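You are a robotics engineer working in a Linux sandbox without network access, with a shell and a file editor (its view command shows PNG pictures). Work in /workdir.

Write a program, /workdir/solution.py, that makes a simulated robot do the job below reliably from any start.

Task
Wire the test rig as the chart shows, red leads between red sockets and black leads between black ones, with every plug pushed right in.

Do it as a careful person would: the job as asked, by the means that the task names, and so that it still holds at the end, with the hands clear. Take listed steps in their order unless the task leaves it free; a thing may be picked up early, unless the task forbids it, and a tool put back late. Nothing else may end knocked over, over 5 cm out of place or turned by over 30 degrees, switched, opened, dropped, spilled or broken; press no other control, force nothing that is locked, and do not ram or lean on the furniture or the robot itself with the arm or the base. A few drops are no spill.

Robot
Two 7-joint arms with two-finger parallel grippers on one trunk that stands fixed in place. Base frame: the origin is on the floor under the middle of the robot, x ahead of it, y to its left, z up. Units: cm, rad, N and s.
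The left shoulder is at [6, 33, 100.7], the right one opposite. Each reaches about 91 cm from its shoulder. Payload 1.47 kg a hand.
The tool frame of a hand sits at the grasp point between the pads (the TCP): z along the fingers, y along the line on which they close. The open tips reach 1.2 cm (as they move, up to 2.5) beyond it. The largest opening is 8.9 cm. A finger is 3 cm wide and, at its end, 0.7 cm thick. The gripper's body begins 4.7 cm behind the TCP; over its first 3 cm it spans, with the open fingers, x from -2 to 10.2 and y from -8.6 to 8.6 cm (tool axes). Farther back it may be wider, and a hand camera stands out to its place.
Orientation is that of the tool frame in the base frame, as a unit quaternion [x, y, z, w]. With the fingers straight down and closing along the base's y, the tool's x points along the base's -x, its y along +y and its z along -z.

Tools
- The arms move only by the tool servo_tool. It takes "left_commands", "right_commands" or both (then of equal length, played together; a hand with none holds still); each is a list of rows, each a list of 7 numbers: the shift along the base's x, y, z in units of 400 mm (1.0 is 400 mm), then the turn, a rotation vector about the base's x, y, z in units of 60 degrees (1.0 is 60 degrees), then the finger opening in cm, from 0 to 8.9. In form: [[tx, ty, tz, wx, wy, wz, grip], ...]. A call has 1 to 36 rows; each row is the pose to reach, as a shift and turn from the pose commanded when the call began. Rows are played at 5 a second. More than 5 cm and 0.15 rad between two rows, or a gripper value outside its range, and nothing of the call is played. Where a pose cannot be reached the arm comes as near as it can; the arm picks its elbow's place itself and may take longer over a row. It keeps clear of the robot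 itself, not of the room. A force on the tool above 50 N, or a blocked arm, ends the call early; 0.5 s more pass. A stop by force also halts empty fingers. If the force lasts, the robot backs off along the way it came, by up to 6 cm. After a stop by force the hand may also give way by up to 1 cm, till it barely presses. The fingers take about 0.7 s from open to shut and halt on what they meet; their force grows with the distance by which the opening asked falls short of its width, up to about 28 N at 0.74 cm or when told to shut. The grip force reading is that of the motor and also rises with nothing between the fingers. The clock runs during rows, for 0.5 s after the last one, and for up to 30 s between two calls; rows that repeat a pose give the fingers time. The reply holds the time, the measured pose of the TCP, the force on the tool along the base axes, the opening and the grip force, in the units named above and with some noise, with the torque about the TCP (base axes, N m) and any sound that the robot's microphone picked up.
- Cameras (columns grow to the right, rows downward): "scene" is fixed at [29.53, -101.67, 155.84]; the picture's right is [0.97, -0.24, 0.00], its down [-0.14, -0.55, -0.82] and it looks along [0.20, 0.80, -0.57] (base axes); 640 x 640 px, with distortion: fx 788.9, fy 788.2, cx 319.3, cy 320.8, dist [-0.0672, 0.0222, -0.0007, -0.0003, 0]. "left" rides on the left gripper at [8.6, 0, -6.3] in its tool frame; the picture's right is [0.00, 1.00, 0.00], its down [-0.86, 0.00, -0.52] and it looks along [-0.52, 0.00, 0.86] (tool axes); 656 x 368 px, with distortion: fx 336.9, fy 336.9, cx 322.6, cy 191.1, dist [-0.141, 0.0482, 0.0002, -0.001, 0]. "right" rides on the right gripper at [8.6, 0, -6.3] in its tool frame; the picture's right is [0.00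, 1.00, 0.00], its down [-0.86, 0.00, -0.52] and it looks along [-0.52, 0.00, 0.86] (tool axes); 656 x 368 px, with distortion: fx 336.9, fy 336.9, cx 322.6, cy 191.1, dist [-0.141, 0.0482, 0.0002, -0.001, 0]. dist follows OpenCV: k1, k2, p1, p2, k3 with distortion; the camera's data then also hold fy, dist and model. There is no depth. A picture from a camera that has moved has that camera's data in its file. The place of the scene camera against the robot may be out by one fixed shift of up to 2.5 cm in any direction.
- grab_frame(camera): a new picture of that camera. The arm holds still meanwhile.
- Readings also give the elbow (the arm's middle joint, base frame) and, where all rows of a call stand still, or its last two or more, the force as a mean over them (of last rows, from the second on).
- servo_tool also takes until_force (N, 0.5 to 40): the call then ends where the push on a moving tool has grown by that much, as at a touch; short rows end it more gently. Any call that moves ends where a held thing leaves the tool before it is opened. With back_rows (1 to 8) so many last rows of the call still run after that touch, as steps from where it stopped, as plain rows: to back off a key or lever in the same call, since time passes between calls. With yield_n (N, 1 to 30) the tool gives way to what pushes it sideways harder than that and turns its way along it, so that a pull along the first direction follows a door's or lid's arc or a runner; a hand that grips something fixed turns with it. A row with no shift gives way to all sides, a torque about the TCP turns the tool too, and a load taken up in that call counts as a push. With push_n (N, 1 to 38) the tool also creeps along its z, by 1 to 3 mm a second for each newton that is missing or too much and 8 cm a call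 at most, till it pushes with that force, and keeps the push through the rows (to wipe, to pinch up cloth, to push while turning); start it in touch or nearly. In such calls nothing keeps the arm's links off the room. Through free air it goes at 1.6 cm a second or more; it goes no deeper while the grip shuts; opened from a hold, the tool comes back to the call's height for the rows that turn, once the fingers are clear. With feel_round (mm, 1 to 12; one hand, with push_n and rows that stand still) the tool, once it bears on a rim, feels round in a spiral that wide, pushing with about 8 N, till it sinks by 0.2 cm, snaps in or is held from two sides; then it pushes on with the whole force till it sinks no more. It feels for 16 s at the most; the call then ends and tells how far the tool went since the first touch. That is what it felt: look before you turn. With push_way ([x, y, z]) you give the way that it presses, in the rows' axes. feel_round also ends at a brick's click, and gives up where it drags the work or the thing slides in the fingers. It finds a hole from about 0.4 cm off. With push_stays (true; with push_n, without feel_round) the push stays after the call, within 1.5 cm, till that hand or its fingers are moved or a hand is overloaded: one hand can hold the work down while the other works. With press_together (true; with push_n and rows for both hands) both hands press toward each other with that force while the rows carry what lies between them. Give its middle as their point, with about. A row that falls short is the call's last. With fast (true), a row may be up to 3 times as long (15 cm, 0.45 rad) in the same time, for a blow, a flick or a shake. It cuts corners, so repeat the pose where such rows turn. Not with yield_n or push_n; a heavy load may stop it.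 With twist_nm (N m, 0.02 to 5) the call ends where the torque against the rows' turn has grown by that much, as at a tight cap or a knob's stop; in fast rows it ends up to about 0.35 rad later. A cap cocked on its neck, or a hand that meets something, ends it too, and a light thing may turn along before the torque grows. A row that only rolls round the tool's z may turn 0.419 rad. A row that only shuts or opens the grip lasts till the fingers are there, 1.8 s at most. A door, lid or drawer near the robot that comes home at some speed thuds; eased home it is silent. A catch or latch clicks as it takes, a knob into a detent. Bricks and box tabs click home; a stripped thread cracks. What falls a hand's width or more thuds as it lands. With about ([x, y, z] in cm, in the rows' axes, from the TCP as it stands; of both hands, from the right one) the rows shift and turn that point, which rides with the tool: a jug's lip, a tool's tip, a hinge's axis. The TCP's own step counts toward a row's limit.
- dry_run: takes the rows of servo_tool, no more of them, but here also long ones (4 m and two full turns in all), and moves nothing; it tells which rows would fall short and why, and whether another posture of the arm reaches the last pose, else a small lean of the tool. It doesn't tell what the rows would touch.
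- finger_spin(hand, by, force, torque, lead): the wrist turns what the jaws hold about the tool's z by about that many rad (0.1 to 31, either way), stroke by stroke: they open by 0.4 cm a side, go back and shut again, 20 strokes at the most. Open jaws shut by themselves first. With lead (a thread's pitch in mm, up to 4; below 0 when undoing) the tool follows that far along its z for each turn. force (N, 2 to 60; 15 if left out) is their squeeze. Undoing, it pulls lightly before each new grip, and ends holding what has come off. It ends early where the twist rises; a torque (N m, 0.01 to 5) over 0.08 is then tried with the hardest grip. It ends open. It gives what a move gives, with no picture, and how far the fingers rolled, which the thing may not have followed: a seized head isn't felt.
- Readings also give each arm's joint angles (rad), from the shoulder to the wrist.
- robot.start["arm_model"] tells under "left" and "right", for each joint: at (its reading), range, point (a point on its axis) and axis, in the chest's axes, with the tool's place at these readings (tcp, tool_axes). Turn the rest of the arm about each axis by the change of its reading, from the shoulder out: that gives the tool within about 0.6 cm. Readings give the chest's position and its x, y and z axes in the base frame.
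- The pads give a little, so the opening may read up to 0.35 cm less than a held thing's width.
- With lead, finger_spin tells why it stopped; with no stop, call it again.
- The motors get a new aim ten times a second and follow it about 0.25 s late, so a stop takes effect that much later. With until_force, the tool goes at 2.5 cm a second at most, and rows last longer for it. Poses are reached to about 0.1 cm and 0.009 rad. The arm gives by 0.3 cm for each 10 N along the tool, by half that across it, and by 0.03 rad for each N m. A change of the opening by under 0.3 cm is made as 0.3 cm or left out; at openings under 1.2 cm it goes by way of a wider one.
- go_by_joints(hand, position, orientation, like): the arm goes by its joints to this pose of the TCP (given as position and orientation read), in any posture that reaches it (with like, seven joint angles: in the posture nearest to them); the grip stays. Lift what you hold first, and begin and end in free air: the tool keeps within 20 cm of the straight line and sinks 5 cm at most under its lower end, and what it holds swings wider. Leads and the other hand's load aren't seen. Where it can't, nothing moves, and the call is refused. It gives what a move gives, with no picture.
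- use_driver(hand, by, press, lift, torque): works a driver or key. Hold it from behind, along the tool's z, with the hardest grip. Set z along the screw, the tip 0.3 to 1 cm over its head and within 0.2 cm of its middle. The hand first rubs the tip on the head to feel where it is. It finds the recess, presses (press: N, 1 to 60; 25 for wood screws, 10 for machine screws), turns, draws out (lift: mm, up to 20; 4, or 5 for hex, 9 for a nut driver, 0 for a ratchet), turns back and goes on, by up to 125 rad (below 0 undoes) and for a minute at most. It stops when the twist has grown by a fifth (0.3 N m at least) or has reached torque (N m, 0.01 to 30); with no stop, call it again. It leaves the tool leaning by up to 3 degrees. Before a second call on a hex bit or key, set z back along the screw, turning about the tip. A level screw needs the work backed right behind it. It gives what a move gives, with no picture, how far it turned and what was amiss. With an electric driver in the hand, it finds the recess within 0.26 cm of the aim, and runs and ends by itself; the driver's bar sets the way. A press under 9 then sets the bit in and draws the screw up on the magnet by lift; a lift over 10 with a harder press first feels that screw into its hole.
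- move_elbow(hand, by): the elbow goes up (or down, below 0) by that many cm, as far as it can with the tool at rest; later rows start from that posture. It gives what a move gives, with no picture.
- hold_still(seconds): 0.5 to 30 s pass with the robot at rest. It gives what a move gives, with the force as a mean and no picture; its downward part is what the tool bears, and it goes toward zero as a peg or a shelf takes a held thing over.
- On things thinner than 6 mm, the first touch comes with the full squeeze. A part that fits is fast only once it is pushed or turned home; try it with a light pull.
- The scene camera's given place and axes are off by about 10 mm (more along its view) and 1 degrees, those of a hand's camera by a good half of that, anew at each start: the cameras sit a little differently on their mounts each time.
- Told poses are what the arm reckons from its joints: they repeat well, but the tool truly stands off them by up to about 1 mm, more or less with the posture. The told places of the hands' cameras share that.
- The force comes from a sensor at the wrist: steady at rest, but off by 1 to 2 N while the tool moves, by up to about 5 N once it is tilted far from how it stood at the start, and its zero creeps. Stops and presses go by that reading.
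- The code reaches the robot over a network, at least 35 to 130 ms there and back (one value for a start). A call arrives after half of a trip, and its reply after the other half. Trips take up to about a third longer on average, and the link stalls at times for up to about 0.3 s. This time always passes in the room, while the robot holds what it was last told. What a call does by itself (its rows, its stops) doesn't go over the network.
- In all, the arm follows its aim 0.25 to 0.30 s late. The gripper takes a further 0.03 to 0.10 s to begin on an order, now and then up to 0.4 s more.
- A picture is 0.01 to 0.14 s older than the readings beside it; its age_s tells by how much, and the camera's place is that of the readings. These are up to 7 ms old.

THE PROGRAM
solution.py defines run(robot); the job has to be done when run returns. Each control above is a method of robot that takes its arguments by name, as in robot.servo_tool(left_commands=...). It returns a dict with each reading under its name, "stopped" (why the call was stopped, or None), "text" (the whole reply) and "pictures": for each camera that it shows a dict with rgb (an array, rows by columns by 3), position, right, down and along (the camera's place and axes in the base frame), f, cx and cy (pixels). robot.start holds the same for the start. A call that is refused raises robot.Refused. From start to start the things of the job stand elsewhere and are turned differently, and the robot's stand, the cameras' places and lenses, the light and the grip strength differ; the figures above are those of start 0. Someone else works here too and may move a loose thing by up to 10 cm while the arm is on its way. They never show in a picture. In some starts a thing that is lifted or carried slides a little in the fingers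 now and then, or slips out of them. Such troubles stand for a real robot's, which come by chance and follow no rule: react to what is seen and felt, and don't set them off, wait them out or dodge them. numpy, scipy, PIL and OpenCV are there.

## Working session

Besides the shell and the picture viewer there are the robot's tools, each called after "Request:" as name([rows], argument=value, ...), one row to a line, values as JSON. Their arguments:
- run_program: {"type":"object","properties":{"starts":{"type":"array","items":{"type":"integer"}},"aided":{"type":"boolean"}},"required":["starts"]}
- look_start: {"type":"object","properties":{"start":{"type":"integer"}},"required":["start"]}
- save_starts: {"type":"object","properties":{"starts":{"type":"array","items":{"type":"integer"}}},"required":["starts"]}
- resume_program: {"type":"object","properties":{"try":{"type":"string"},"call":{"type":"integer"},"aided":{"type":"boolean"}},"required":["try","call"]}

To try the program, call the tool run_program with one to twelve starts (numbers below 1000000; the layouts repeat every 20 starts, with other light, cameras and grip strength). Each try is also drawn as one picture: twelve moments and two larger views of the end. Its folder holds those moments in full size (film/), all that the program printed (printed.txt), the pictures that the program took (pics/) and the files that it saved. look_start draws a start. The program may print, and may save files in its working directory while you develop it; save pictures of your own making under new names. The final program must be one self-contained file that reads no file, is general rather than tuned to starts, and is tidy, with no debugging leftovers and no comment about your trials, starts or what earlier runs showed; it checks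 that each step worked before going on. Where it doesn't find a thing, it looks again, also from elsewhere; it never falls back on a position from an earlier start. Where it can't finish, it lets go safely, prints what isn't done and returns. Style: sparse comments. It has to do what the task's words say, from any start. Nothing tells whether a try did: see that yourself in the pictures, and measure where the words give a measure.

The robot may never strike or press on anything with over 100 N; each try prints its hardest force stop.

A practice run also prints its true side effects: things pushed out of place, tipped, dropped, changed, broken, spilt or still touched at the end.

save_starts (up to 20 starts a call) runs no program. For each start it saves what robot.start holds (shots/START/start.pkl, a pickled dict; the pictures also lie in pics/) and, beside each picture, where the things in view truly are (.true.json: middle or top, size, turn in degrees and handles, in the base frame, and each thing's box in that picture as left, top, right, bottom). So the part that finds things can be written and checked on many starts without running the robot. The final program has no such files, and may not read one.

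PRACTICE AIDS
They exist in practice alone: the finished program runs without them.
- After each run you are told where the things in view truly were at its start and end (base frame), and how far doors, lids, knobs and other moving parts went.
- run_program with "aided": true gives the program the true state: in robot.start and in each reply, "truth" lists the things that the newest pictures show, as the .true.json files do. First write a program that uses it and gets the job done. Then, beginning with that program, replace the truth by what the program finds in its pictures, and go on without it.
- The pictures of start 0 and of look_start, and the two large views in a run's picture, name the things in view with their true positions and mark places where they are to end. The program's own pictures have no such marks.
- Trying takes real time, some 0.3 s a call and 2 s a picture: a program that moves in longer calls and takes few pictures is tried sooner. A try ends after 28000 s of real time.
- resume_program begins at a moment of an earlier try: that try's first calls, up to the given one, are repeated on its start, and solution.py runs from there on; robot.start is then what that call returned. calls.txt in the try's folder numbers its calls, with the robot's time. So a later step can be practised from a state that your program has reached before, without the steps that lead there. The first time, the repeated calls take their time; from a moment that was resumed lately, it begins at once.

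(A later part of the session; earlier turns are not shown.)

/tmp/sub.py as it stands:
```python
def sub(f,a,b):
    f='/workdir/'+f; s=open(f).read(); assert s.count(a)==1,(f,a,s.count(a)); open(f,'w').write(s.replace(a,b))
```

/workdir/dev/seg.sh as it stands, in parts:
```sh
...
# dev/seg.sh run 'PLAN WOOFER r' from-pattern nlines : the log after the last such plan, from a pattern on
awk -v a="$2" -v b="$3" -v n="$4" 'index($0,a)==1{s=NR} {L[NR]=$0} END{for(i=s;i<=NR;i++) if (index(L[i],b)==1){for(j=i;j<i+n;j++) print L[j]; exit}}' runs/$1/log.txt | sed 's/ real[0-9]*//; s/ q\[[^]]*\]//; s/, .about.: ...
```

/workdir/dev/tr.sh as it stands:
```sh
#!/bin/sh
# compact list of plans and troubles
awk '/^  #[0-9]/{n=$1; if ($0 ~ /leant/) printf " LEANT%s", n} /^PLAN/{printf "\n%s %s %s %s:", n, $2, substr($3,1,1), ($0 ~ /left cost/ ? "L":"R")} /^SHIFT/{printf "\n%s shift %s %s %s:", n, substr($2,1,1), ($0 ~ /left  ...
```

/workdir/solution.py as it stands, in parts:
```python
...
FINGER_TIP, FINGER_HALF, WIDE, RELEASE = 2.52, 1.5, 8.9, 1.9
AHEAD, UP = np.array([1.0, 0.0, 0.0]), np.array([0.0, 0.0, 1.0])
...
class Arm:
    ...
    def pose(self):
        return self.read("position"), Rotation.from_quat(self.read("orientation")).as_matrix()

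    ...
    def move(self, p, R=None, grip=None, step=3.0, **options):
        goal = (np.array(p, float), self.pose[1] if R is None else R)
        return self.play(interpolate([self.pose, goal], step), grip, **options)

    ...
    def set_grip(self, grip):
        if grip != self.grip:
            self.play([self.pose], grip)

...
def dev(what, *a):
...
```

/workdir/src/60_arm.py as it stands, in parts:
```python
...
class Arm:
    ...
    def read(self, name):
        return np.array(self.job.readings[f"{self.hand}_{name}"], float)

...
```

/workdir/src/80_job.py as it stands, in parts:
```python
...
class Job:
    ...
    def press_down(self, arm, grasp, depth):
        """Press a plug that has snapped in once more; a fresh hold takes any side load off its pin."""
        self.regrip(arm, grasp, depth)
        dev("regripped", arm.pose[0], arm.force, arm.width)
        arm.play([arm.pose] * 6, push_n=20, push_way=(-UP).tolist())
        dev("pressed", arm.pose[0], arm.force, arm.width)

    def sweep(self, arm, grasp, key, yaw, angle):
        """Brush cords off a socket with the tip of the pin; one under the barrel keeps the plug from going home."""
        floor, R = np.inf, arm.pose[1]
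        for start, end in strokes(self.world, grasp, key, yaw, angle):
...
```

Request:
run_program(starts=[265,268], aided=true)

```text
start 265: the program ran to its end; ended at 735 s after 351 calls; force stops 0; side effects: none; picture: runs/044_start265/film.png
truly, at the start (base frame, cm): red test lead middle [38.9, 21.0, 74.3]; red banana plug middle [31.4, 31.2, 74.6], turned 170.0 degrees; red banana plug middle [35.1, 33.1, 74.6], turned -154.0 degrees; black test lead middle [42.2, 35.0, 74.3]; black banana plug middle [37.2, 46.6, 74.6], turned -168.0 degrees; black banana plug middle [41.3, 47.6, 74.6], turned -167.0 degrees; red test lead middle [32.7, -4.7, 74.3]; red banana plug middle [37.9, 6.8, 74.6], turned 109.0 degrees; red banana plug middle [41.4, 4.4, 74.6], turned 145.0 degrees; black test lead middle [27.7, 5.9, 74.3]; black banana plug middle [28.2, 18.5, 74.6], turned -11.0 degrees; black banana plug middle [32.3, 17.7, 74.6], turned 167.0 degrees; red test lead middle [33.5, -31.0, 74.3]; red banana plug middle [28.9, -19.1, 74.6], turned 14.0 degrees; red banana plug middle [32.3, -18.7, 74.6], turned 12.0 degrees; black test lead middle [37.8, -28.9, 74.4]
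truly, at the end (base frame, cm): red test lead middle [38.9, 21.0, 74.3]; red banana plug middle [31.4, 31.2, 74.6], turned 170.0 degrees; red banana plug middle [35.1, 33.1, 74.6], turned -154.0 degrees; black test lead middle [42.2, 35.0, 74.3]; black banana plug middle [37.2, 46.6, 74.6], turned -168.0 degrees; black banana plug middle [41.3, 47.6, 74.6], turned -167.0 degrees; red test lead middle [32.7, -4.7, 74.3]; red banana plug middle [37.9, 6.8, 74.6], turned 109.0 degrees; red banana plug middle [41.4, 4.4, 74.6], turned 145.0 degrees; black test lead middle [27.7, 5.9, 74.3]; black banana plug middle [28.2, 18.5, 74.6], turned -11.0 degrees; black banana plug middle [32.3, 17.7, 74.6], turned 167.0 degrees; red test lead middle [50.9, -10.5, 85.1]; red banana plug middle [50.3, 4.4, 80.8], turned 63.0 degrees; red banana plug middle [49.6, -23.5, 82.9], turned 11.0 degrees; black test lead middle [49.5, -14.2, 85.8]
e', 'BAD None None', 'BAD None None', 'BAD None None'] heights known 2RAISED 0.9000000000000057 | The red plug in HIGH does not seem to be right in. | SHIFT r[50.42  4.34 82.12][-0. -0. -1.]0.97 right cost 0.77  | SHIFT b[ 41.91 -10.27  74.79][-0.24  0.97 -0.08]0.90 right c | RAISED 0.35999999999999943 | The black plug in HIGH does not seem to be right in. | SHIFT b[50.53  0.94 82.12][-0. -0. -1.]0.89 left cost 1.28 g pushes 4 shifts 3 strokes 3 leant 0 troubles 0 guards 0 drawn 0 the red lead from OUT to IN. the black lead from OUT to IN.

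start 268: the program ran to its end; ended at 458 s after 216 calls; force stops 0; side effects: none; picture: runs/044_start268/film.png
truly, at the start (base frame, cm): red test lead middle [31.9, 39.7, 74.4]; red banana plug middle [28.0, 51.6, 74.6], turned -177.0 degrees; red banana plug middle [32.2, 52.4, 74.6], turned -170.0 degrees; black test lead middle [33.9, 34.3, 74.3]; black banana plug middle [37.5, 46.4, 74.7], turned -124.0 degrees; black banana plug middle [41.3, 44.5, 74.6], turned 154.0 degrees; red test lead middle [43.3, -4.9, 74.3]; red banana plug middle [38.8, 6.9, 74.6], turned 13.0 degrees; red banana plug middle [42.9, 7.8, 74.6], turned -170.0 degrees; black test lead middle [30.3, 2.1, 74.3]; black banana plug middle [29.8, 14.8, 74.6], turned 171.0 degrees; black banana plug middle [34.0, 14.2, 74.6], turned 172.0 degrees; red test lead middle [32.9, -28.4, 74.3]; red banana plug middle [31.4, -15.9, 74.6], turned 140.0 degrees; red banana plug middle [35.6, -16.1, 74.6], turned 176.0 degrees; black test lead middle [41.7, -20.2, 74.3]
truly, at the end (base frame, cm): red test lead middle [31.9, 39.7, 74.4]; red banana plug middle [28.0, 51.6, 74.6], turned -177.0 degrees; red banana plug middle [32.2, 52.4, 74.6], turned -170.0 degrees; black test lead middle [33.9, 34.3, 74.3]; black banana plug middle [37.5, 46.4, 74.7], turned -124.0 degrees; black banana plug middle [41.3, 44.5, 74.6], turned 154.0 degrees; red test lead middle [49.6, 5.0, 82.9]; red banana plug middle [51.0, 18.9, 80.8], turned 121.0 degrees; red banana plug middle [53.0, -5.2, 82.8], turned -52.0 degrees; black test lead middle [51.2, 1.2, 83.0]; black banana plug middle [50.9, 15.5, 80.8], turned 79.0 degrees; black banana plug middle [52.3, -8.5, 82.8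], turned 2.0 degrees; red test lead middle [32.9, -28.4, 74.3]; red banana plug middle [31.4, -15.9, 74.6], turned 140.0 degrees; red banana plug middle [35.6, -16.1, 74.6], turned 176.0 degrees; black test lead middle [43.7, -5.9, 76.3]
ct ['BAD None None', 'BAD None None', 'BAD None None'] heights known 4RAISED 0.06999999999999318 | RAISED 0.04000000000000625 pushes 4 shifts 0 strokes 0 leant 0 troubles 0 guards 0 drawn 0 the red lead from OUT to IN. the black lead from OUT to IN.
```

```bash
cd /workdir; sh dev/tr.sh 044_start265; grep -n "PROUD\|RAISED\|does not seem" runs/044_start265/log.txt; for n in $(grep -n "does not seem" runs/044_start265/log.txt | cut -d: -f1); do sed -n "$((n)),$((n+32))p" runs/044_start265/log.txt | grep -v "^      \|option\|go_by" | cut -c1-230 | sed 's/stopped in row/STOP/; s/real[0-9]* //; s/ q\[[^]]*\]//; s/([a-z]* hand).*//' ; echo; done; grep -B3 RAISED runs/044_start268/log.txt | cut -c1-200
```

```text
 s1
#26 TWEETER r L: 1.91! s2
#77 HIGH r R: 1.88! s3 s4 [The red plug in HIGH does not seem to be right in.]
#124 shift r R barrel: s5
#152 TWEETER b R:~~~ 1.83! s6
#215 shift b R ends: s7
#247 HIGH b R: 1.76! s8 s9 [The black plug in HIGH does not seem to be right in.]
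#293 shift b L barrel: s10 s11 s12 [Not done: the red lead from LOW to WOOFER.] [Not done: the black lead from LOW to WOOFER.] [Not done: the red lead from OUT to IN.] [Not done: the black lead from OUT to IN.]
158:RAISED 0.9000000000000057
174:PROUD red [50.42  4.34 79.92] [0.8  0.95]
196:PROUD red [50.42  4.34 79.92] [0.79 0.76]
208:The red plug in HIGH does not seem to be right in.
433:RAISED 0.35999999999999943
448:PROUD black [50.53  0.94 79.92] [0.39 0.58]
467:PROUD black [50.53  0.94 79.92] [0.71 0.83]
477:The black plug in HIGH does not seem to be right in.
The red plug in HIGH does not seem to be right in.
SHIFT r[50.42  4.34 82.12][-0. -0. -1.]0.97 right cost 0.77 grasp 0.00 barrel retreat [-1. -0. -0.] axis [-0.98  0.    0.18] centre [-0.56  0.    2.08] open 3.0
  #125 servo right n1  t278.2 p[20.43, 9.66, 101.24] F[0.7, 0.1, -0.2] w2.97   
  #129 servo right n8 {'until_force': 3} t288.3 p[48.41, 4.29, 83.06] F[0.0, -0.2, 0.1] w2.97   
TOUCH False [0.06 0.99 0.  ]
  #130 servo right n1  t289.6 p[48.38, 4.33, 83.06] F[0.1, 0.6, 0.2] w1.23   
  #131 servo right n1  t290.6 p[48.41, 4.29, 83.06] F[0.4, -0.5, 0.2] w1.92   
  #132 servo right n1  t291.4 p[48.4, 4.32, 83.28] F[0.6, -0.5, 0.0] w1.92   
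  #133 servo right n1  t292.4 p[48.4, 4.34, 83.27] F[0.5, 0.4, 0.1] w1.23   
REGRIPPED [48.4   4.34 83.27] [0.5 0.4 0.1] 1.23
  #134 servo right n6 {'push_n': 20} t294.3 p[48.45, 4.37, 82.28] F[-4.6, -3.7, 16.1] w1.23   
PRESSED [48.45  4.37 82.28] [-4.6 -3.7 16.1] 1.23
  #135 servo right n1  t295.7 p[48.45, 4.35, 82.28] F[0.2, -0.4, 0.2] w1.92   
  #136 servo right n1  t296.5 p[48.47, 4.32, 81.84] F[0.5, -0.3, 0.3] w1.92   
  #137 servo right n1  t297.6 p[48.42, 4.35, 81.85] F[0.2, 0.3, 0.2] w1.23   
REGRIPPED [48.42  4.35 81.85] [0.2 0.3 0.2] 1.23
  #138 servo right n6 {'push_n': 20} t299.4 p[48.4, 4.38, 81.78] F[-7.9, -7.0, 20.7] w1.23   
PRESSED [48.4   4.38 81.78] [-7.9 -7.  20.7] 1.23
  #139 servo right n1  t300.9 p[48.4, 4.38, 81.78] F[0.1, -0.3, -0.1] w1.92   
  #140 servo right n2 {'until_force': 4} t302.1 p[47.97, 4.35, 81.61] F[-0.6, -0.5, 2.4] w1.92  STOP 1 
  #141 servo right n1 {'until_force': 4} t303.2 p[48.21, 4.42, 81.61] F[0.7, 0.3, 2.6] w1.89  STOP 1 
  #142 servo right n1 {'until_force': 5.0} t304.0 p[48.21, 4.42, 81.61] F[0.7, 0.3, 2.7] w1.89   
  #143 servo right n9 {'until_force': 5.0} t309.6 p[48.16, 4.3, 93.13] F[0.4, -0.6, -0.3] w1.92   
  #144 servo right n1  t311.0 p[48.14, 4.31, 93.15] F[0.3, -0.5, -0.2] w8.88   
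  #145 servo right n6  t313.0 p[29.17, -2.29, 100.76] F[0.6, -0.5, -0.3] w8.88   
  #146 look right 174_right.png
  #147 servo right n5  t314.9 p[40.29, -3.96, 102.27] F[0.1, 0.0, 0.5] w8.88   
  #148 look right 176_right.png
  #149 servo right n5  t317.0 p[40.3, 12.71, 102.21] F[0.2, -0.1, -0.1] w8.88   
  #150 look right 178_right.png

The black plug in HIGH does not seem to be right in.
SHIFT b[50.53  0.94 82.12][-0. -0. -1.]0.89 left cost 1.28 grasp 0.65 barrel retreat [-0.87 -0.5  -0.  ] axis [-0.96  0.    0.28] centre [-0.53 -0.    2.27] open 3.0
  #294 servo right n16  t637.7 p[44.01, -41.02, 136.75] F[0.3, -0.7, 0.0] w8.88   
  #295 servo left n1  t639.5 p[43.95, 31.99, 136.7] F[-0.1, -0.4, 0.4] w3.0   
  #303 servo left n8 {'until_force': 3} t653.8 p[48.74, -0.09, 83.27] F[0.1, -0.6, -0.2] w3.0   
TOUCH False [0.03 0.99 0.  ]
  #304 servo left n1  t654.8 p[48.72, 0.01, 83.23] F[-1.1, 0.7, 0.2] w1.23   
  #305 servo left n1  t656.4 p[48.74, -0.11, 83.23] F[-0.2, -0.8, 0.1] w1.92   
  #306 servo left n1  t657.2 p[48.74, -0.08, 83.43] F[0.0, -0.9, 0.1] w1.92   
  #307 servo left n1  t658.4 p[48.71, -0.0, 83.43] F[-1.9, 1.3, 0.5] w1.2   
REGRIPPED [48.71 -0.   83.43] [-1.9  1.3  0.5] 1.2
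  #308 servo left n6 {'push_n': 20} t660.3 p[48.71, -0.04, 82.7] F[-9.6, 5.0, 20.1] w1.23   
PRESSED [48.71 -0.04 82.7 ] [-9.6  5.  20.1] 1.23
  #309 servo left n1  t662.1 p[48.71, -0.03, 82.7] F[-0.2, -0.8, -0.1] w1.92   
  #310 servo left n1  t663.0 p[48.73, 0.04, 82.19] F[-1.3, 1.2, 2.6] w1.92   
  #311 servo left n1  t664.0 p[48.73, 0.04, 82.18] F[-2.1, 1.7, 1.4] w1.2   
REGRIPPED [48.73  0.04 82.18] [-2.1  1.7  1.4] 1.2
  #312 servo left n6 {'push_n': 20} t665.8 p[48.72, 0.05, 82.17] F[-9.0, 5.8, 19.8] w1.2   
PRESSED [48.72  0.05 82.17] [-9.   5.8 19.8] 1.2
  #313 servo left n1  t667.3 p[48.71, 0.06, 82.17] F[-0.2, -0.9, 0.0] w1.92   
  #314 servo left n2 {'until_force': 4} t668.4 p[48.65, 0.04, 82.14] F[-0.7, -0.9, 0.2] w1.92  STOP 1 
  #315 servo left n1 {'until_force': 4} t669.4 p[48.69, 0.04, 82.14] F[-1.8, 1.0, 2.9] w1.92  STOP 1 
  #316 servo left n1 {'until_force': 5.0} t670.2 p[48.69, 0.04, 82.14] F[-1.8, 0.9, 2.6] w1.92   
  #317 servo left n8 {'until_force': 5.0} t672.3 p[48.71, 0.02, 84.28] F[-0.5, -0.7, -1.8] w1.89  STOP 3 
  #318 servo left n4 {'until_force': 5.0} t673.7 p[48.7, -0.07, 82.32] F[-0.5, -0.8, 0.3] w1.92   
  #319 servo left n2 {'until_force': 5.0} t675.6 p[46.19, -1.51, 83.09] F[-0.2, -0.5, -0.6] w1.92   

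PRESSED [48.8  15.1  82.42] [-7.6 -9.  20.7] 1.25
  #101 servo right n4  t214.8 real273 p[48.88, 15.1, 82.5] F[0.7, -0.5, 1.8] w1.22 q[ 0.57  0.79  0.58  2.02 -2.35  1.41  2.57]   
  #102 servo right n6  t216.7 real275 p[48.77, 15.01, 82.57] F[4.6, 3.7, -7.9] w1.22 q[ 0.56  0.78  0.58  2.02 -2.35  1.39  2.56]   
RAISED 0.06999999999999318
--
PRESSED [48.75 18.43 82.56] [-6.3 -9.4 19.9] 1.25
  #181 servo right n4  t381.1 real537 p[48.81, 18.43, 82.6] F[0.5, -1.3, 2.3] w1.25 q[ 0.62  0.83  0.57  1.91 -2.33  1.36  2.52]   
  #182 servo right n5  t382.8 real542 p[48.75, 18.35, 82.64] F[3.3, 1.5, -5.3] w1.25 q[ 0.61  0.82  0.57  1.92 -2.33  1.35  2.52]   
RAISED 0.04000000000000625
```

```bash
cd /workdir; python - <<'E'
import glob,re,numpy as np
n=0;st=0;dz=[]
for f in sorted(glob.glob('runs/041_*/log.txt')):
    L=open(f).read().splitlines()
    for i,l in enumerate(L):
        if l.startswith('PRESSED'):
            n+=1
            z=lambda s: float(re.search(r' p\[[^,]*, [^,]*, ([^\]]*)\]',s).group(1))
            try: dz.append((z(L[i+1])-z(L[i-1]),z(L[i+2])-z(L[i-1])))
            except Exception as e: pass
            st+='stopped' in L[i+2]
print(n,st,np.percentile(dz,[5,25,50,75,95],axis=0).round(2))
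E
grep -m1 -A3 "push_n': 20" runs/044_start268/log.txt | cut -c1-400; grep -n "RELEASE =" src/*.py;  grep -n "RELEASE" src/10*.py src/20*.py src/30*.py | head
```

```text
145 59 [[-0.05 -1.08]
 [-0.01 -0.96]
 [ 0.   -0.82]
 [ 0.   -0.59]
 [ 0.02 -0.39]]
  #54 servo left n6 {'push_n': 20} t121.8 real172 p[50.42, -8.9, 84.28] F[-8.7, 6.8, 18.8] w1.31 q[ 0.96  0.77  0.2   1.86 -1.81  1.51  2.61]   
PRESSED [50.42 -8.9  84.28] [-8.7  6.8 18.8] 1.31
  #55 servo left n1  t123.7 real174 p[50.42, -8.89, 84.28] F[-0.7, 0.7, -1.6] w1.82 q[ 0.97  0.77  0.2   1.86 -1.81  1.51  2.62]   
  #56 servo left n2 {'until_force': 4} t125.3 real176 p[49.05, -9.26, 83.49] F[-1.7, -0.3, 1.0] w1.82 q[ 0.98  0.77  0.22  1.88 -1.79  1.5   2.62]  stopped in row 2 (left hand): the force on the tool changed by as much as was asked; the commanded pose now li 
src/10_geometry.py:24:FINGER_TIP, FINGER_HALF, WIDE, RELEASE = 2.52, 1.5, 8.9, 1.9
src/10_geometry.py:24:FINGER_TIP, FINGER_HALF, WIDE, RELEASE = 2.52, 1.5, 8.9, 1.9
```

```bash
cd /workdir; python - <<'E'
exec(open('/tmp/sub.py').read())
sub('src/80_job.py','''        dev("pressed", arm.pose[0], arm.force, arm.width)
''','''        dev("pressed", arm.pose[0], arm.force, arm.width)
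        arm.set_grip(RELEASE)
        # The push leaves the commanded pose below the measured one, by what the arm and the pads gave.
        arm.move(arm.pose[0] + 1.1 * UP)
''')
E
python dev/final.py; cp -r src /tmp/src_045; cp solution.py /tmp/final_045.py; wc solution.py; grep -c "dev(" solution.py; grep -n "^\s*#" solution.py | cut -c1-170; head -30 solution.py; cat dev/final.py | head -40
```

```text
lines 2338 long []
used once ['run']
  2338  14875 118419 solution.py
0
31:# ---------------------------------------------------------------- geometry
94:# ---------------------------------------------------------------- arm model
96:# Spheres (x, y, z, radius) that wrap the hand, in the tool frame; a finger's y counts from its pad.
194:# ---------------------------------------------------------------- pictures
279:# ---------------------------------------------------------------- sockets
378:# ---------------------------------------------------------------- the rig and the room
380:# Each unit: its ports, its top's extent about them (back, front, left, right) and its height.
557:# ---------------------------------------------------------------- plugs and leads
742:    # Two plugs that touch make one blot in the pictures.
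781:        # A cord turns in a tight hairpin over a seated plug.
801:        # No one place may fill the beam, or a fork's other branch is lost.
1000:# ---------------------------------------------------------------- the held plug
1032:        # What lies behind the plug is mostly lighter than it, but may be a black socket or cord.
1036:        # The barrel's side is smooth, so an edge across it speaks against the pose.
1064:# ---------------------------------------------------------------- moving
1177:            # To keep a joint off its limit, the controller swings the elbow out without warning.
1269:            # The controller is likelier to keep to the posture asked for in a short hop.
1326:# ---------------------------------------------------------------- planning
1543:        # Straight over a seated plug, the fingers could catch its cord as well and pull it out.
1745:# ---------------------------------------------------------------- the job
1757:        # Until the wall has been seen, only the room that the left arm already takes is known to be free.
1786:    # ------------------------------------------------------------ looking
1862:    # ------------------------------------------------------------ handling a plug
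2025:        # Coming down the line of sight makes up for the one thing that the picture can't tell.
2040:        # The push leaves the commanded pose below the measured one, by what the arm and the pads gave.
2052:                # Rising from the stroke's end could hook a cord that the fingers have slid under.
2150:    # ------------------------------------------------------------ the order of work
2259:            # From right to left, the finished leads hang clear of the plugs that are still to be taken.
2261:            # Close to the shoulder, a hand reaches OUT only from the right, so the red plug has to go in first.
2268:                    # The cord will draw the second plug toward the rig.
"""Wires the loudspeaker test rig with its six banana leads.

The hand cameras find the sockets, plugs and cords. Each plug is taken by its barrel, measured in the fingers,
and pushed into its socket until it snaps in. After every step the bench is looked at anew.
"""
import itertools
from collections import namedtuple

import cv2
import numpy as np
from scipy import ndimage
from scipy.optimize import least_squares
from scipy.spatial import cKDTree
from scipy.spatial.transform import Rotation

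HANDS = ("left", "right")
COLOURS = ("red", "black")
PORTS = ("OUT", "IN", "LOW", "HIGH", "WOOFER", "TWEETER")
CHART = (("OUT", "IN"), ("LOW", "WOOFER"), ("HIGH", "TWEETER"))
PARTNER = {**dict(CHART), **{b: a for a, b in CHART}}

BARREL_R, BARREL_L, PIN_R, PIN_L, SLEEVE_R, SLEEVE_L = 0.65, 2.8, 0.2, 1.6, 0.3, 1.1
SOCKET_R, PAIR_GAP = 0.9, 3.4
FINGER_TIP, FINGER_HALF, WIDE, RELEASE = 2.52, 1.5, 8.9, 1.9

AHEAD, UP = np.array([1.0, 0.0, 0.0]), np.array([0.0, 0.0, 1.0])
CAMERA_PLACE = np.array([8.6, 0.0, -6.3])
CAMERA_AXES = np.array([[0.0, -0.8557, -0.5175], [1.0, 0.0, 0.0], [0.0, -0.5175, 0.8557]])


import glob,re,ast,collections
parts=[open(f).read().strip('\n') for f in sorted(glob.glob('/workdir/src/*.py'))]
s='\n\n\n'.join(parts)+'\n'
s=''.join(l for l in s.splitlines(True) if not re.match(r'\s*dev\(',l))
assert 'dev(' not in s
open('/workdir/solution.py','w').write(s)
t=ast.parse(s)
names=collections.Counter(re.findall(r'[A-Za-z_]\w*',s))
print('lines',s.count('\n'),'long',[i+1 for i,l in enumerate(s.splitlines()) if len(l)>120])
defs=[n.name for n in ast.walk(t) if isinstance(n,(ast.FunctionDef,ast.ClassDef))]+[n.id for n in ast.walk(t) if isinstance(n,ast.Name) and isinstance(n.ctx,ast.Store)]+[n.attr for n in ast.walk(t) if isinstance(n,ast.Attribute) and isinstance(n.ctx,ast.Store)]
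print('used once',sorted({d for d in defs if names[d]==1}))
for fn in ast.walk(t):
    if isinstance(fn,ast.FunctionDef):
        st={n.id for n in ast.walk(fn) if isinstance(n,ast.Name) and isinstance(n.ctx,ast.Store)}|{a.arg for a in fn.args.args}
        ld={n.id for n in ast.walk(fn) if isinstance(n,ast.Name) and isinstance(n.ctx,ast.Load)}
        if st-ld-{'_','self'}: print('unused in',fn.name,st-ld-{'_','self'})
```

Request:
run_program(starts=[300,301,302,303,304,305,306,307,308,309,310,311])

```text
start 300: the program ran to its end; ended at 1505 s after 691 calls; force stops 0; side effects: none; picture: runs/045_start300/film.png
truly, at the start (base frame, cm): red test lead middle [47.8, 17.0, 74.3]; red banana plug middle [46.3, 27.7, 74.6], turned -155.0 degrees; red banana plug middle [50.0, 29.6, 74.6], turned 24.0 degrees; black test lead middle [63.4, 18.3, 74.3]; black banana plug middle [56.2, 28.8, 74.6], turned -157.0 degrees; black banana plug middle [60.0, 30.4, 74.6], turned 30.0 degrees; red test lead middle [55.7, 2.3, 74.4]; red banana plug middle [61.0, 14.7, 74.6], turned -32.0 degrees; red banana plug middle [65.8, 9.2, 74.9], turned -29.0 degrees; black test lead middle [54.8, -0.9, 74.5]; black banana plug middle [39.8, -3.1, 74.6], turned -81.0 degrees; black banana plug middle [49.9, 12.4, 74.6], turned 38.0 degrees; red test lead middle [46.6, -31.9, 74.3]; red banana plug middle [45.2, -19.3, 74.6], turned 140.0 degrees; red banana plug middle [49.4, -19.6, 74.6], turned 175.0 degrees; black test lead middle [56.3, -31.5, 74.3]
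truly, at the end (base frame, cm): red test lead middle [69.2, 21.6, 80.9]; red banana plug middle [68.5, 31.2, 81.3], turned 49.0 degrees; red banana plug middle [70.5, 17.2, 80.8], turned 25.0 degrees; black test lead middle [70.8, 21.8, 81.4]; black banana plug middle [68.8, 27.8, 81.3], turned 61.0 degrees; black banana plug middle [70.7, 13.8, 80.8], turned 28.0 degrees; red test lead middle [70.5, -3.2, 85.0]; red banana plug middle [65.7, -15.7, 82.8], turned 26.0 degrees; red banana plug middle [71.0, 8.2, 80.8], turned -53.0 degrees; black test lead middle [70.7, -7.0, 83.5]; black banana plug middle [71.2, 4.9, 80.8], turned 166.0 degrees; black banana plug middle [65.8, -19.1, 82.8], turned 66.0 degrees; red test lead middle [68.7, -16.3, 84.9]; red banana plug middle [71.5, -0.7, 80.8], turned 54.0 degrees; red banana plug middle [66.2, -29.2, 82.8], turned -46.0 degrees; black test lead middle [67.9, -20.7, 84.1]

start 301: the program ran to its end; ended at 1409 s after 708 calls; force stops 0; side effects: none; picture: runs/045_start301/film.png
truly, at the start (base frame, cm): red test lead middle [38.6, 41.1, 74.3]; red banana plug middle [34.1, 52.9, 74.6], turned -174.0 degrees; red banana plug middle [38.3, 53.7, 74.6], turned -170.0 degrees; black test lead middle [42.6, 27.1, 74.3]; black banana plug middle [43.0, 39.8, 74.7], turned -85.0 degrees; black banana plug middle [47.4, 38.8, 74.6], turned 167.0 degrees; red test lead middle [45.7, -0.6, 74.3]; red banana plug middle [45.4, 10.9, 74.6], turned 174.0 degrees; red banana plug middle [49.6, 10.5, 74.6], turned 173.0 degrees; black test lead middle [30.2, 4.4, 73.8]; black banana plug middle [35.2, 16.1, 74.6], turned -34.0 degrees; black banana plug middle [38.6, 13.7, 74.6], turned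 -34.0 degrees; red test lead middle [36.6, -24.4, 74.3]; red banana plug middle [34.6, -11.9, 74.6], turned 142.0 degrees; red banana plug middle [38.8, -12.0, 74.6], turned 178.0 degrees; black test lead middle [46.5, -20.9, 74.3]
truly, at the end (base frame, cm): red test lead middle [55.6, 32.0, 81.3]; red banana plug middle [56.1, 27.2, 80.8], turned -26.0 degrees; black test lead middle [55.7, 28.9, 80.7]; black banana plug middle [56.2, 23.8, 80.8], turned -48.0 degrees; red test lead middle [56.6, 2.8, 83.9]; red banana plug middle [56.4, 18.2, 80.8], turned 44.0 degrees; red banana plug middle [57.6, -5.5, 82.8], turned -8.0 degrees; black test lead middle [55.3, 0.8, 83.2]; black banana plug middle [56.5, 14.8, 80.8], turned 63.0 degrees; black banana plug middle [57.3, -8.9, 82.8], turned 32.0 degrees; red test lead middle [57.7, -6.5, 84.6]; red banana plug middle [56.7, 9.2, 80.8], turned 54.0 degrees; red banana plug middle [56.4, -19.0, 82.8], turned -25.0 degrees; black test lead middle [59.3, -8.1, 90.8]; black banana plug middle [56.2, -22.3, 82.8], turned 19.0 degrees; black banana plug middle [56.8, 5.8, 80.8], turned -16.0 degrees
OUT-IN, black: the arm has no way from a plug to its socket

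start 302: the program ran to its end; ended at 1468 s after 712 calls; force stops 0; side effects: none; picture: runs/045_start302/film.png
truly, at the start (base frame, cm): red test lead middle [44.7, 21.1, 74.3]; red banana plug middle [44.9, 33.7, 74.6], turned 133.0 degrees; red banana plug middle [49.0, 33.0, 74.6], turned 168.0 degrees; black test lead middle [53.4, 24.4, 74.3]; black banana plug middle [54.0, 37.0, 74.6], turned 166.0 degrees; black banana plug middle [58.1, 36.1, 74.6], turned 167.0 degrees; red test lead middle [57.2, 0.3, 74.3]; red banana plug middle [54.4, 12.7, 74.6], turned 145.0 degrees; red banana plug middle [58.6, 12.9, 74.6], turned -178.0 degrees; black test lead middle [47.5, -8.9, 74.3]; black banana plug middle [45.3, 3.6, 74.6], turned 35.0 degrees; black banana plug middle [49.5, 3.5, 74.6], turned -179.0 degrees; red test lead middle [42.2, -31.3, 74.3]; red banana plug middle [43.3, -18.4, 74.6], turned -14.0 degrees; red banana plug middle [47.9, -20.3, 74.6], turned -16.0 degrees; black test lead middle [57.6, -29.0, 74.3]
truly, at the end (base frame, cm): red test lead middle [65.6, 20.2, 81.1]; red banana plug middle [67.7, 30.7, 81.3], turned 93.0 degrees; red banana plug middle [66.3, 17.3, 80.8], turned 27.0 degrees; black test lead middle [64.7, 18.1, 81.0]; black banana plug middle [67.6, 27.4, 81.3], turned 65.0 degrees; black banana plug middle [66.1, 13.9, 80.8], turned 32.0 degrees; red test lead middle [64.0, -5.8, 84.1]; red banana plug middle [65.8, 8.3, 80.8], turned 56.0 degrees; red banana plug middle [67.0, -15.7, 82.8], turned -54.0 degrees; black test lead middle [63.8, -9.2, 83.1]; black banana plug middle [65.6, 4.9, 80.8], turned 46.0 degrees; black banana plug middle [66.6, -19.0, 82.8], turned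 -57.0 degrees; red test lead middle [63.9, -15.8, 83.7]; red banana plug middle [65.2, -0.7, 80.8], turned 49.0 degrees; red banana plug middle [65.3, -29.0, 82.8], turned -44.0 degrees; black test lead middle [63.5, -19.9, 82.5]
OUT-IN, red: the arm has no way from a plug to its socket
OUT-IN, black: a plug slipped out of the fingers

start 303: the program ran to its end; ended at 1374 s after 661 calls; force stops 0; side effects: none; picture: runs/045_start303/film.png
truly, at the start (base frame, cm): red test lead middle [45.4, 32.0, 74.4]; red banana plug middle [40.1, 43.7, 74.6], turned 16.0 degrees; red banana plug middle [44.6, 44.4, 74.7], turned -1.0 degrees; black test lead middle [48.0, 36.1, 74.3]; black banana plug middle [49.0, 48.7, 74.6], turned 166.0 degrees; black banana plug middle [53.0, 47.6, 74.6], turned 167.0 degrees; red test lead middle [48.2, 5.8, 74.3]; red banana plug middle [48.1, 18.4, 74.6], turned 130.0 degrees; red banana plug middle [52.2, 17.8, 74.6], turned 169.0 degrees; black test lead middle [36.5, 1.5, 74.1]; black banana plug middle [41.6, 13.1, 74.6], turned -34.0 degrees; black banana plug middle [45.1, 10.8, 74.6], turned -34.0 degrees; red test lead middle [42.6, -32.0, 74.3]; red banana plug middle [39.6, -19.8, 74.6], turned 133.0 degrees; red banana plug middle [43.7, -19.5, 74.6], turned -177.0 degrees; black test lead middle [47.5, -22.7, 74.3]
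truly, at the end (base frame, cm): red test lead middle [61.0, 24.0, 83.3]; red banana plug middle [63.4, 36.0, 81.3], turned 74.0 degrees; red banana plug middle [59.4, 22.9, 80.8], turned 52.0 degrees; black test lead middle [59.7, 22.8, 82.6]; black banana plug middle [63.9, 32.7, 81.3], turned 88.0 degrees; black banana plug middle [59.8, 19.6, 80.8], turned 26.0 degrees; red test lead middle [59.1, 0.1, 82.4]; red banana plug middle [60.4, 14.0, 80.8], turned 106.0 degrees; red banana plug middle [61.4, -9.1, 82.8], turned -42.0 degrees; black test lead middle [59.8, -3.1, 83.9]; black banana plug middle [60.8, 10.6, 80.8], turned 109.0 degrees; black banana plug middle [61.0, -12.4, 82.8], turned 15.0 degrees; red test lead middle [58.9, -10.4, 83.3]; red banana plug middle [61.4, 5.0, 80.8], turned 48.0 degrees; red banana plug middle [60.1, -22.5, 82.8], turned -18.0 degrees; black test lead middle [61.4, -13.5, 85.1]

start 304: the program ran to its end; ended at 1760 s after 845 calls; force stops 0; side effects: none; picture: runs/045_start304/film.png
truly, at the start (base frame, cm): red test lead middle [43.7, 20.5, 74.3]; red banana plug middle [42.4, 33.1, 74.6], turned 139.0 degrees; red banana plug middle [46.6, 32.8, 74.6], turned 175.0 degrees; black test lead middle [53.5, 29.5, 74.3]; black banana plug middle [47.8, 40.8, 74.6], turned -165.0 degrees; black banana plug middle [51.8, 42.1, 74.6], turned -164.0 degrees; red test lead middle [59.4, -11.6, 74.3]; red banana plug middle [56.9, -1.9, 74.6], turned -143.0 degrees; red banana plug middle [60.2, 0.7, 74.6], turned -144.0 degrees; black test lead middle [54.0, -5.2, 74.3]; black banana plug middle [51.1, 6.7, 74.6], turned -168.0 degrees; black banana plug middle [55.2, 7.6, 74.6], turned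 -168.0 degrees; red test lead middle [44.9, -27.4, 74.3]; red banana plug middle [42.7, -15.0, 74.6], turned 144.0 degrees; red banana plug middle [46.9, -15.0, 74.6], turned 179.0 degrees; black test lead middle [57.9, -33.2, 74.3]
truly, at the end (base frame, cm): red test lead middle [65.6, 19.5, 81.6]; red banana plug middle [64.1, 29.8, 81.3], turned 116.0 degrees; red banana plug middle [67.7, 16.5, 80.8], turned 20.0 degrees; black test lead middle [66.0, 20.4, 80.7]; black banana plug middle [64.2, 26.4, 81.3], turned -89.0 degrees; black banana plug middle [67.8, 13.1, 80.8], turned 23.0 degrees; red test lead middle [63.0, -5.5, 86.9]; red banana plug middle [67.3, -15.5, 82.8], turned -6.0 degrees; red banana plug middle [68.1, 7.5, 80.8], turned -9.0 degrees; black test lead middle [65.6, -10.1, 82.9]; black banana plug middle [67.3, -19.0, 82.8], turned -26.0 degrees; black banana plug middle [68.2, 4.1, 80.8], turned -156.0 degrees; red test lead middle [68.5, -16.5, 84.9]; red banana plug middle [68.5, -1.5, 80.8], turned 55.0 degrees; red banana plug middle [67.4, -29.1, 82.8], turned -12.0 degrees; black test lead middle [67.1, -20.7, 85.1]
The red plug in IN does not seem to be right in.

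start 305: the program ran to its end; ended at 1594 s after 711 calls; force stops 0; side effects: none; picture: runs/045_start305/film.png
truly, at the start (base frame, cm): red test lead middle [38.9, 21.0, 74.3]; red banana plug middle [31.4, 31.2, 74.6], turned 170.0 degrees; red banana plug middle [35.2, 33.1, 74.6], turned -154.0 degrees; black test lead middle [42.2, 35.0, 74.3]; black banana plug middle [37.2, 46.6, 74.6], turned -168.0 degrees; black banana plug middle [41.3, 47.6, 74.6], turned -167.0 degrees; red test lead middle [32.7, -4.8, 74.3]; red banana plug middle [37.9, 6.7, 74.6], turned 109.0 degrees; red banana plug middle [41.4, 4.4, 74.6], turned 145.0 degrees; black test lead middle [27.7, 5.9, 74.3]; black banana plug middle [28.2, 18.5, 74.6], turned -11.0 degrees; black banana plug middle [32.3, 17.7, 74.6], turned 167.0 degrees; red test lead middle [33.5, -31.0, 74.3]; red banana plug middle [28.9, -19.1, 74.6], turned 14.0 degrees; red banana plug middle [32.2, -18.7, 74.6], turned 12.0 degrees; black test lead middle [37.8, -28.9, 74.4]
truly, at the end (base frame, cm): red test lead middle [49.2, 25.1, 81.2]; red banana plug middle [50.6, 34.7, 81.3], turned 107.0 degrees; red banana plug middle [49.8, 22.3, 80.8], turned 9.0 degrees; black test lead middle [55.1, 23.7, 90.3]; black banana plug middle [49.9, 18.9, 80.8], turned 58.0 degrees; black banana plug middle [51.0, 31.4, 81.3], turned -158.0 degrees; red test lead middle [48.5, 0.0, 83.5]; red banana plug middle [50.1, 13.3, 80.8], turned 60.0 degrees; red banana plug middle [49.0, -10.1, 82.8], turned 0.0 degrees; black test lead middle [48.9, -4.9, 83.8]; black banana plug middle [50.2, 9.9, 80.8], turned 17.0 degrees; black banana plug middle [49.2, -13.5, 82.8], turned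 -3.0 degrees; red test lead middle [49.5, -10.6, 85.1]; red banana plug middle [50.4, 4.4, 80.8], turned 57.0 degrees; red banana plug middle [49.6, -23.6, 82.8], turned -3.0 degrees; black test lead middle [48.8, -14.2, 86.3]
OUT-IN, red: the arm has no way from a plug to its socket
OUT-IN, black: the arm has no way from a plug to its socket

start 306: the program ran to its end; ended at 1617 s after 790 calls; force stops 0; side effects: none; picture: runs/045_start306/film.png
truly, at the start (base frame, cm): red test lead middle [46.8, 16.7, 74.3]; red banana plug middle [44.9, 28.7, 74.6], turned -174.0 degrees; red banana plug middle [49.1, 29.3, 74.6], turned -173.0 degrees; black test lead middle [52.2, 26.9, 74.3]; black banana plug middle [51.4, 39.6, 74.6], turned 170.0 degrees; black banana plug middle [55.5, 38.9, 74.6], turned 170.0 degrees; red test lead middle [54.9, -11.0, 74.3]; red banana plug middle [54.5, 0.1, 74.6], turned 178.0 degrees; red banana plug middle [58.7, 0.0, 74.6], turned 177.0 degrees; black test lead middle [48.1, 1.4, 74.3]; black banana plug middle [51.0, 13.7, 74.6], turned 157.0 degrees; black banana plug middle [54.9, 12.0, 74.6], turned 156.0 degrees; red test lead middle [47.6, -32.8, 74.3]; red banana plug middle [44.6, -20.5, 74.6], turned 178.0 degrees; red banana plug middle [48.7, -20.2, 74.6], turned -177.0 degrees; black test lead middle [57.9, -30.0, 74.3]
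truly, at the end (base frame, cm): red test lead middle [65.7, 21.1, 80.7]; red banana plug middle [67.2, 16.4, 80.8], turned -22.0 degrees; red banana plug middle [64.4, 30.0, 81.3], turned 34.0 degrees; black test lead middle [64.4, 16.3, 81.7]; black banana plug middle [64.1, 26.6, 81.3], turned 122.0 degrees; black banana plug middle [67.0, 13.0, 80.8], turned 31.0 degrees; red test lead middle [64.7, -6.6, 82.9]; red banana plug middle [66.7, 7.4, 80.8], turned 19.0 degrees; red banana plug middle [64.7, -15.7, 82.8], turned -43.0 degrees; black test lead middle [64.2, -8.2, 83.4]; black banana plug middle [64.6, -19.1, 82.8], turned 42.0 degrees; black banana plug middle [66.5, 4.0, 80.8], turned -20.0 degrees; red test lead middle [64.3, -17.0, 84.9]; red banana plug middle [66.3, -1.5, 80.8], turned 39.0 degrees; red banana plug middle [64.4, -29.2, 82.8], turned -39.0 degrees; black test lead middle [64.6, -20.5, 84.2]
HIGH-TWEETER, black: a plug is no longer where it was seen
OUT-IN, red: the arm found no way to a plug
The red plug in HIGH does not seem to be right in.

start 307: the program ran to its end; ended at 1590 s after 709 calls; force stops 0; side effects: none; picture: runs/045_start307/film.png
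truly, at the start (base frame, cm): red test lead middle [31.5, 26.2, 74.3]; red banana plug middle [25.5, 37.3, 74.6], turned 152.0 degrees; red banana plug middle [29.4, 38.7, 74.6], turned -162.0 degrees; black test lead middle [37.9, 25.2, 74.3]; black banana plug middle [34.0, 37.0, 74.6], turned 52.0 degrees; black banana plug middle [38.0, 38.0, 74.6], turned -168.0 degrees; red test lead middle [35.6, -0.3, 74.3]; red banana plug middle [34.2, 12.2, 74.6], turned 122.0 degrees; red banana plug middle [38.4, 12.0, 74.6], turned 175.0 degrees; black test lead middle [22.6, -9.8, 74.3]; black banana plug middle [24.8, 2.7, 74.6], turned -20.0 degrees; black banana plug middle [28.7, 1.3, 74.6], turned -19.0 degrees; red test lead middle [29.8, -31.7, 74.3]; red banana plug middle [25.9, -19.9, 74.6], turned 79.0 degrees; red banana plug middle [30.0, -18.9, 74.6], turned 151.0 degrees; black test lead middle [36.4, -32.6, 74.3]
truly, at the end (base frame, cm): red test lead middle [44.6, 19.4, 81.9]; red banana plug middle [48.1, 29.6, 81.3], turned 80.0 degrees; red banana plug middle [44.2, 16.8, 80.8], turned -4.0 degrees; black test lead middle [44.3, 20.1, 81.2]; black banana plug middle [48.5, 26.3, 81.3], turned -57.0 degrees; black banana plug middle [44.2, 13.4, 80.8], turned 29.0 degrees; red test lead middle [43.0, -5.7, 83.2]; red banana plug middle [47.5, -14.6, 82.8], turned -37.0 degrees; red banana plug middle [44.3, 7.8, 80.8], turned -169.0 degrees; black test lead middle [43.0, -9.7, 82.5]; black banana plug middle [44.3, 4.4, 80.8], turned 62.0 degrees; black banana plug middle [46.9, -17.9, 82.8], turned -52.0 degrees; red test lead middle [43.1, -16.2, 83.1]; red banana plug middle [44.3, -1.2, 80.8], turned 54.0 degrees; red banana plug middle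 [45.1, -27.9, 82.8], turned -65.0 degrees; black test lead middle [41.8, -18.1, 83.3]

start 308: the program ran to its end; ended at 1748 s after 810 calls; force stops 0; side effects: none; picture: runs/045_start308/film.png
truly, at the start (base frame, cm): red test lead middle [31.9, 39.7, 74.4]; red banana plug middle [28.0, 51.6, 74.6], turned -177.0 degrees; red banana plug middle [32.1, 52.5, 74.6], turned -170.0 degrees; black test lead middle [33.8, 34.3, 74.3]; black banana plug middle [37.5, 46.4, 74.7], turned -124.0 degrees; black banana plug middle [41.2, 44.6, 74.6], turned 154.0 degrees; red test lead middle [43.3, -4.8, 74.3]; red banana plug middle [38.8, 7.0, 74.6], turned 13.0 degrees; red banana plug middle [42.9, 7.8, 74.6], turned -170.0 degrees; black test lead middle [30.3, 2.1, 74.3]; black banana plug middle [29.8, 14.8, 74.6], turned 171.0 degrees; black banana plug middle [34.0, 14.3, 74.6], turned 172.0 degrees; red test lead middle [32.9, -28.4, 74.3]; red banana plug middle [31.4, -15.8, 74.6], turned 140.0 degrees; red banana plug middle [35.6, -16.1, 74.6], turned 176.0 degrees; black test lead middle [41.7, -20.1, 74.3]
truly, at the end (base frame, cm): red test lead middle [49.4, 33.9, 80.6]; red banana plug middle [53.6, 40.6, 81.3], turned 17.0 degrees; red banana plug middle [51.1, 27.9, 80.8], turned -70.0 degrees; black test lead middle [50.6, 32.0, 81.4]; black banana plug middle [51.1, 24.5, 80.8], turned 57.0 degrees; black banana plug middle [53.8, 37.2, 81.3], turned -50.0 degrees; red test lead middle [49.6, 4.8, 84.2]; red banana plug middle [50.9, 18.9, 80.8], turned 78.0 degrees; red banana plug middle [53.0, -5.2, 82.8], turned -48.0 degrees; black test lead middle [50.7, 1.4, 82.9]; black banana plug middle [50.9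, 15.5, 80.8], turned 80.0 degrees; black banana plug middle [52.3, -8.5, 82.8], turned -61.0 degrees; red test lead middle [51.0, -5.5, 84.8]; red banana plug middle [50.8, 9.9, 80.8], turned 65.0 degrees; red banana plug middle [50.2, -18.4, 82.8], turned 9.0 degrees; black test lead middle [48.8, -8.9, 83.9]
HIGH-TWEETER, black: a plug has turned too far in the fingers
OUT-IN, black: something is in the way over a plug

start 309: the program ran to its end; ended at 2117 s after 919 calls; force stops 0; side effects: none; picture: runs/045_start309/film.png
truly, at the start (base frame, cm): red test lead middle [30.3, 17.0, 74.6]; red banana plug middle [29.5, 29.1, 74.6], turned -164.0 degrees; black test lead middle [36.0, 16.5, 74.4]; black banana plug middle [37.1, 28.9, 74.6], turned 171.0 degrees; black banana plug middle [40.2, 28.5, 74.6], turned 167.0 degrees; red test lead middle [34.6, -10.5, 74.3]; red banana plug middle [32.7, 2.0, 74.6], turned 69.0 degrees; red banana plug middle [36.9, 1.9, 74.6], turned 177.0 degrees; black test lead middle [22.9, -4.5, 74.3]; black banana plug middle [25.0, 8.0, 74.6], turned -19.0 degrees; black banana plug middle [29.0, 6.6, 74.6], turned 162.0 degrees; red test lead middle [22.1, -33.6, 74.2]; red banana plug middle [24.6, -21.2, 74.6], turned -22.0 degrees; red banana plug middle [28.5, -22.8, 74.6], turned -22.0 degrees; black test lead middle [35.2, -27.5, 74.3]; black banana plug middle [34.3, -14.9, 74.7], turned -54.0 degrees
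truly, at the end (base frame, cm): red test lead middle [46.3, 22.1, 83.5]; red banana plug middle [48.1, 31.4, 81.3], turned 101.0 degrees; red banana plug middle [43.5, 17.9, 80.8], turned 37.0 degrees; black test lead middle [45.6, 22.4, 82.8]; black banana plug middle [47.6, 28.1, 81.3], turned 49.0 degrees; black banana plug middle [43.5, 14.5, 80.8], turned -104.0 degrees; red test lead middle [42.4, -4.3, 84.5]; red banana plug middle [46.3, -13.8, 82.8], turned -26.0 degrees; red banana plug middle [43.4, 8.9, 80.8], turned 160.0 degrees; black test lead middle [43.4, -8.6, 82.7]; black banana plug middle [43.3, 5.5, 80.8], turned 55.0 degrees; black banana plug middle [46.4, -17.2, 82.8], turned -14.0 degrees; red test lead middle [43.9, -14.4, 84.2]; red banana plug middle [43.2, -0.1, 80.8], turned 50.0 degrees; red banana plug middle [46.5, -27.3, 82.8], turned 7.0 degrees; black test lead middle [43.1, -17.7, 83.5]
LOW-WOOFER, red: a plug has turned too far in the fingers
OUT-IN, black: the arm found no way to a plug

start 310: the program ran to its end; ended at 1444 s after 636 calls; force stops 0; side effects: none; picture: runs/045_start310/film.png
truly, at the start (base frame, cm): red test lead middle [23.6, 21.5, 74.3]; black test lead middle [35.6, 19.6, 74.3]; black banana plug middle [34.1, 31.6, 74.6], turned 177.0 degrees; black banana plug middle [38.3, 31.4, 74.6], turned 177.0 degrees; red test lead middle [39.0, -1.5, 74.3]; red banana plug middle [34.7, 10.4, 74.6], turned 11.0 degrees; red banana plug middle [38.9, 11.1, 74.6], turned -171.0 degrees; black test lead middle [31.0, -0.2, 74.3]; black banana plug middle [28.6, 12.2, 74.6], turned -160.0 degrees; red test lead middle [27.2, -33.8, 74.4]; red banana plug middle [24.6,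 -21.3, 74.6], turned 5.0 degrees; red banana plug middle [27.9, -21.4, 74.6], turned -1.0 degrees; black test lead middle [31.3, -30.0, 74.3]; black banana plug middle [33.9, -17.6, 74.6], turned -18.0 degrees; black banana plug middle [37.8, -19.2, 74.6], turned 159.0 degrees; test amplifier middle [49.4, 32.3, 77.1], turned -92.0 degrees
truly, at the end (base frame, cm): red test lead middle [44.6, 19.8, 81.0]; red banana plug middle [45.5, 29.7, 81.3], turned 97.0 degrees; red banana plug middle [46.2, 17.2, 80.8], turned 3.0 degrees; black test lead middle [43.8, 16.0, 81.4]; black banana plug middle [46.2, 13.8, 80.8], turned -25.0 degrees; black banana plug middle [45.3, 26.3, 81.3], turned -127.0 degrees; red test lead middle [45.1, -5.6, 83.3]; red banana plug middle [46.2, 8.2, 80.8], turned 61.0 degrees; red banana plug middle [49.2, -14.7, 82.8], turned -54.0 degrees; black test lead middle [46.5, -9.4, 82.3]; black banana plug middle [46.2, 4.8, 80.8], turned 55.0 degrees; black banana plug middle [49.0, -18.1, 82.8], turned -64.0 degrees; red test lead middle [46.0, -16.3, 83.0]; red banana plug middle [46.2, -0.8, 80.8], turned 56.0 degrees; red banana plug middle [48.4, -28.2, 82.8], turned -37.0 degrees; black test lead middle [50.5, -17.2, 90.4]
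OUT-IN, black: the arm found no way to a plug
OUT-IN, black: the arm found no way to a plug

start 311: the program ran to its end; ended at 1443 s after 721 calls; force stops 0; side effects: none; picture: runs/045_start311/film.png
truly, at the start (base frame, cm): red test lead middle [38.6, 40.1, 74.3]; red banana plug middle [34.0, 51.9, 74.6], turned 155.0 degrees; red banana plug middle [38.1, 52.7, 74.6], turned -169.0 degrees; black test lead middle [47.0, 37.0, 74.3]; black banana plug middle [44.1, 49.3, 74.6], turned -178.0 degrees; black banana plug middle [48.3, 49.6, 74.6], turned -177.0 degrees; red test lead middle [44.7, 10.1, 74.3]; red banana plug middle [42.1, 22.5, 74.6], turned 104.0 degrees; red banana plug middle [46.3, 22.7, 74.6], turned -180.0 degrees; black test lead middle [39.2, 1.8, 74.3]; black banana plug middle [35.4, 13.9, 74.6], turned -175.0 degrees; black banana plug middle [39.5, 14.5, 74.6], turned -173.0 degrees; red test lead middle [46.0, -29.2, 74.3]; red banana plug middle [41.1, -17.5, 74.7], turned -65.0 degrees; red banana plug middle [45.2, -16.6, 74.7], turned 177.0 degrees; black test lead middle [40.6, -18.9, 74.3]
truly, at the end (base frame, cm): red test lead middle [57.3, 30.7, 80.6]; red banana plug middle [57.0, 39.9, 81.3], turned 127.0 degrees; red banana plug middle [60.2, 26.4, 80.8], turned -25.0 degrees; black test lead middle [58.1, 27.7, 82.1]; black banana plug middle [60.1, 23.0, 80.8], turned 27.0 degrees; black banana plug middle [57.3, 36.5, 81.3], turned -107.0 degrees; red test lead middle [61.5, 5.5, 84.1]; red banana plug middle [59.9, 17.4, 80.8], turned 93.0 degrees; red banana plug middle [58.5, -5.8, 82.8], turned 7.0 degrees; black test lead middle [57.0, 0.1, 82.3]; black banana plug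 middle [59.9, 14.0, 80.8], turned 63.0 degrees; black banana plug middle [58.1, -9.2, 82.8], turned 26.0 degrees; red test lead middle [59.6, -6.9, 84.9]; red banana plug middle [59.7, 8.4, 80.8], turned 55.0 degrees; red banana plug middle [56.7, -19.2, 82.8], turned -44.0 degrees; black test lead middle [56.0, -10.4, 84.1]
The red plug in HIGH does not seem to be right in.
OUT-IN, black: the fingers closed to 0.0 cm, which is not the width of the ends
```

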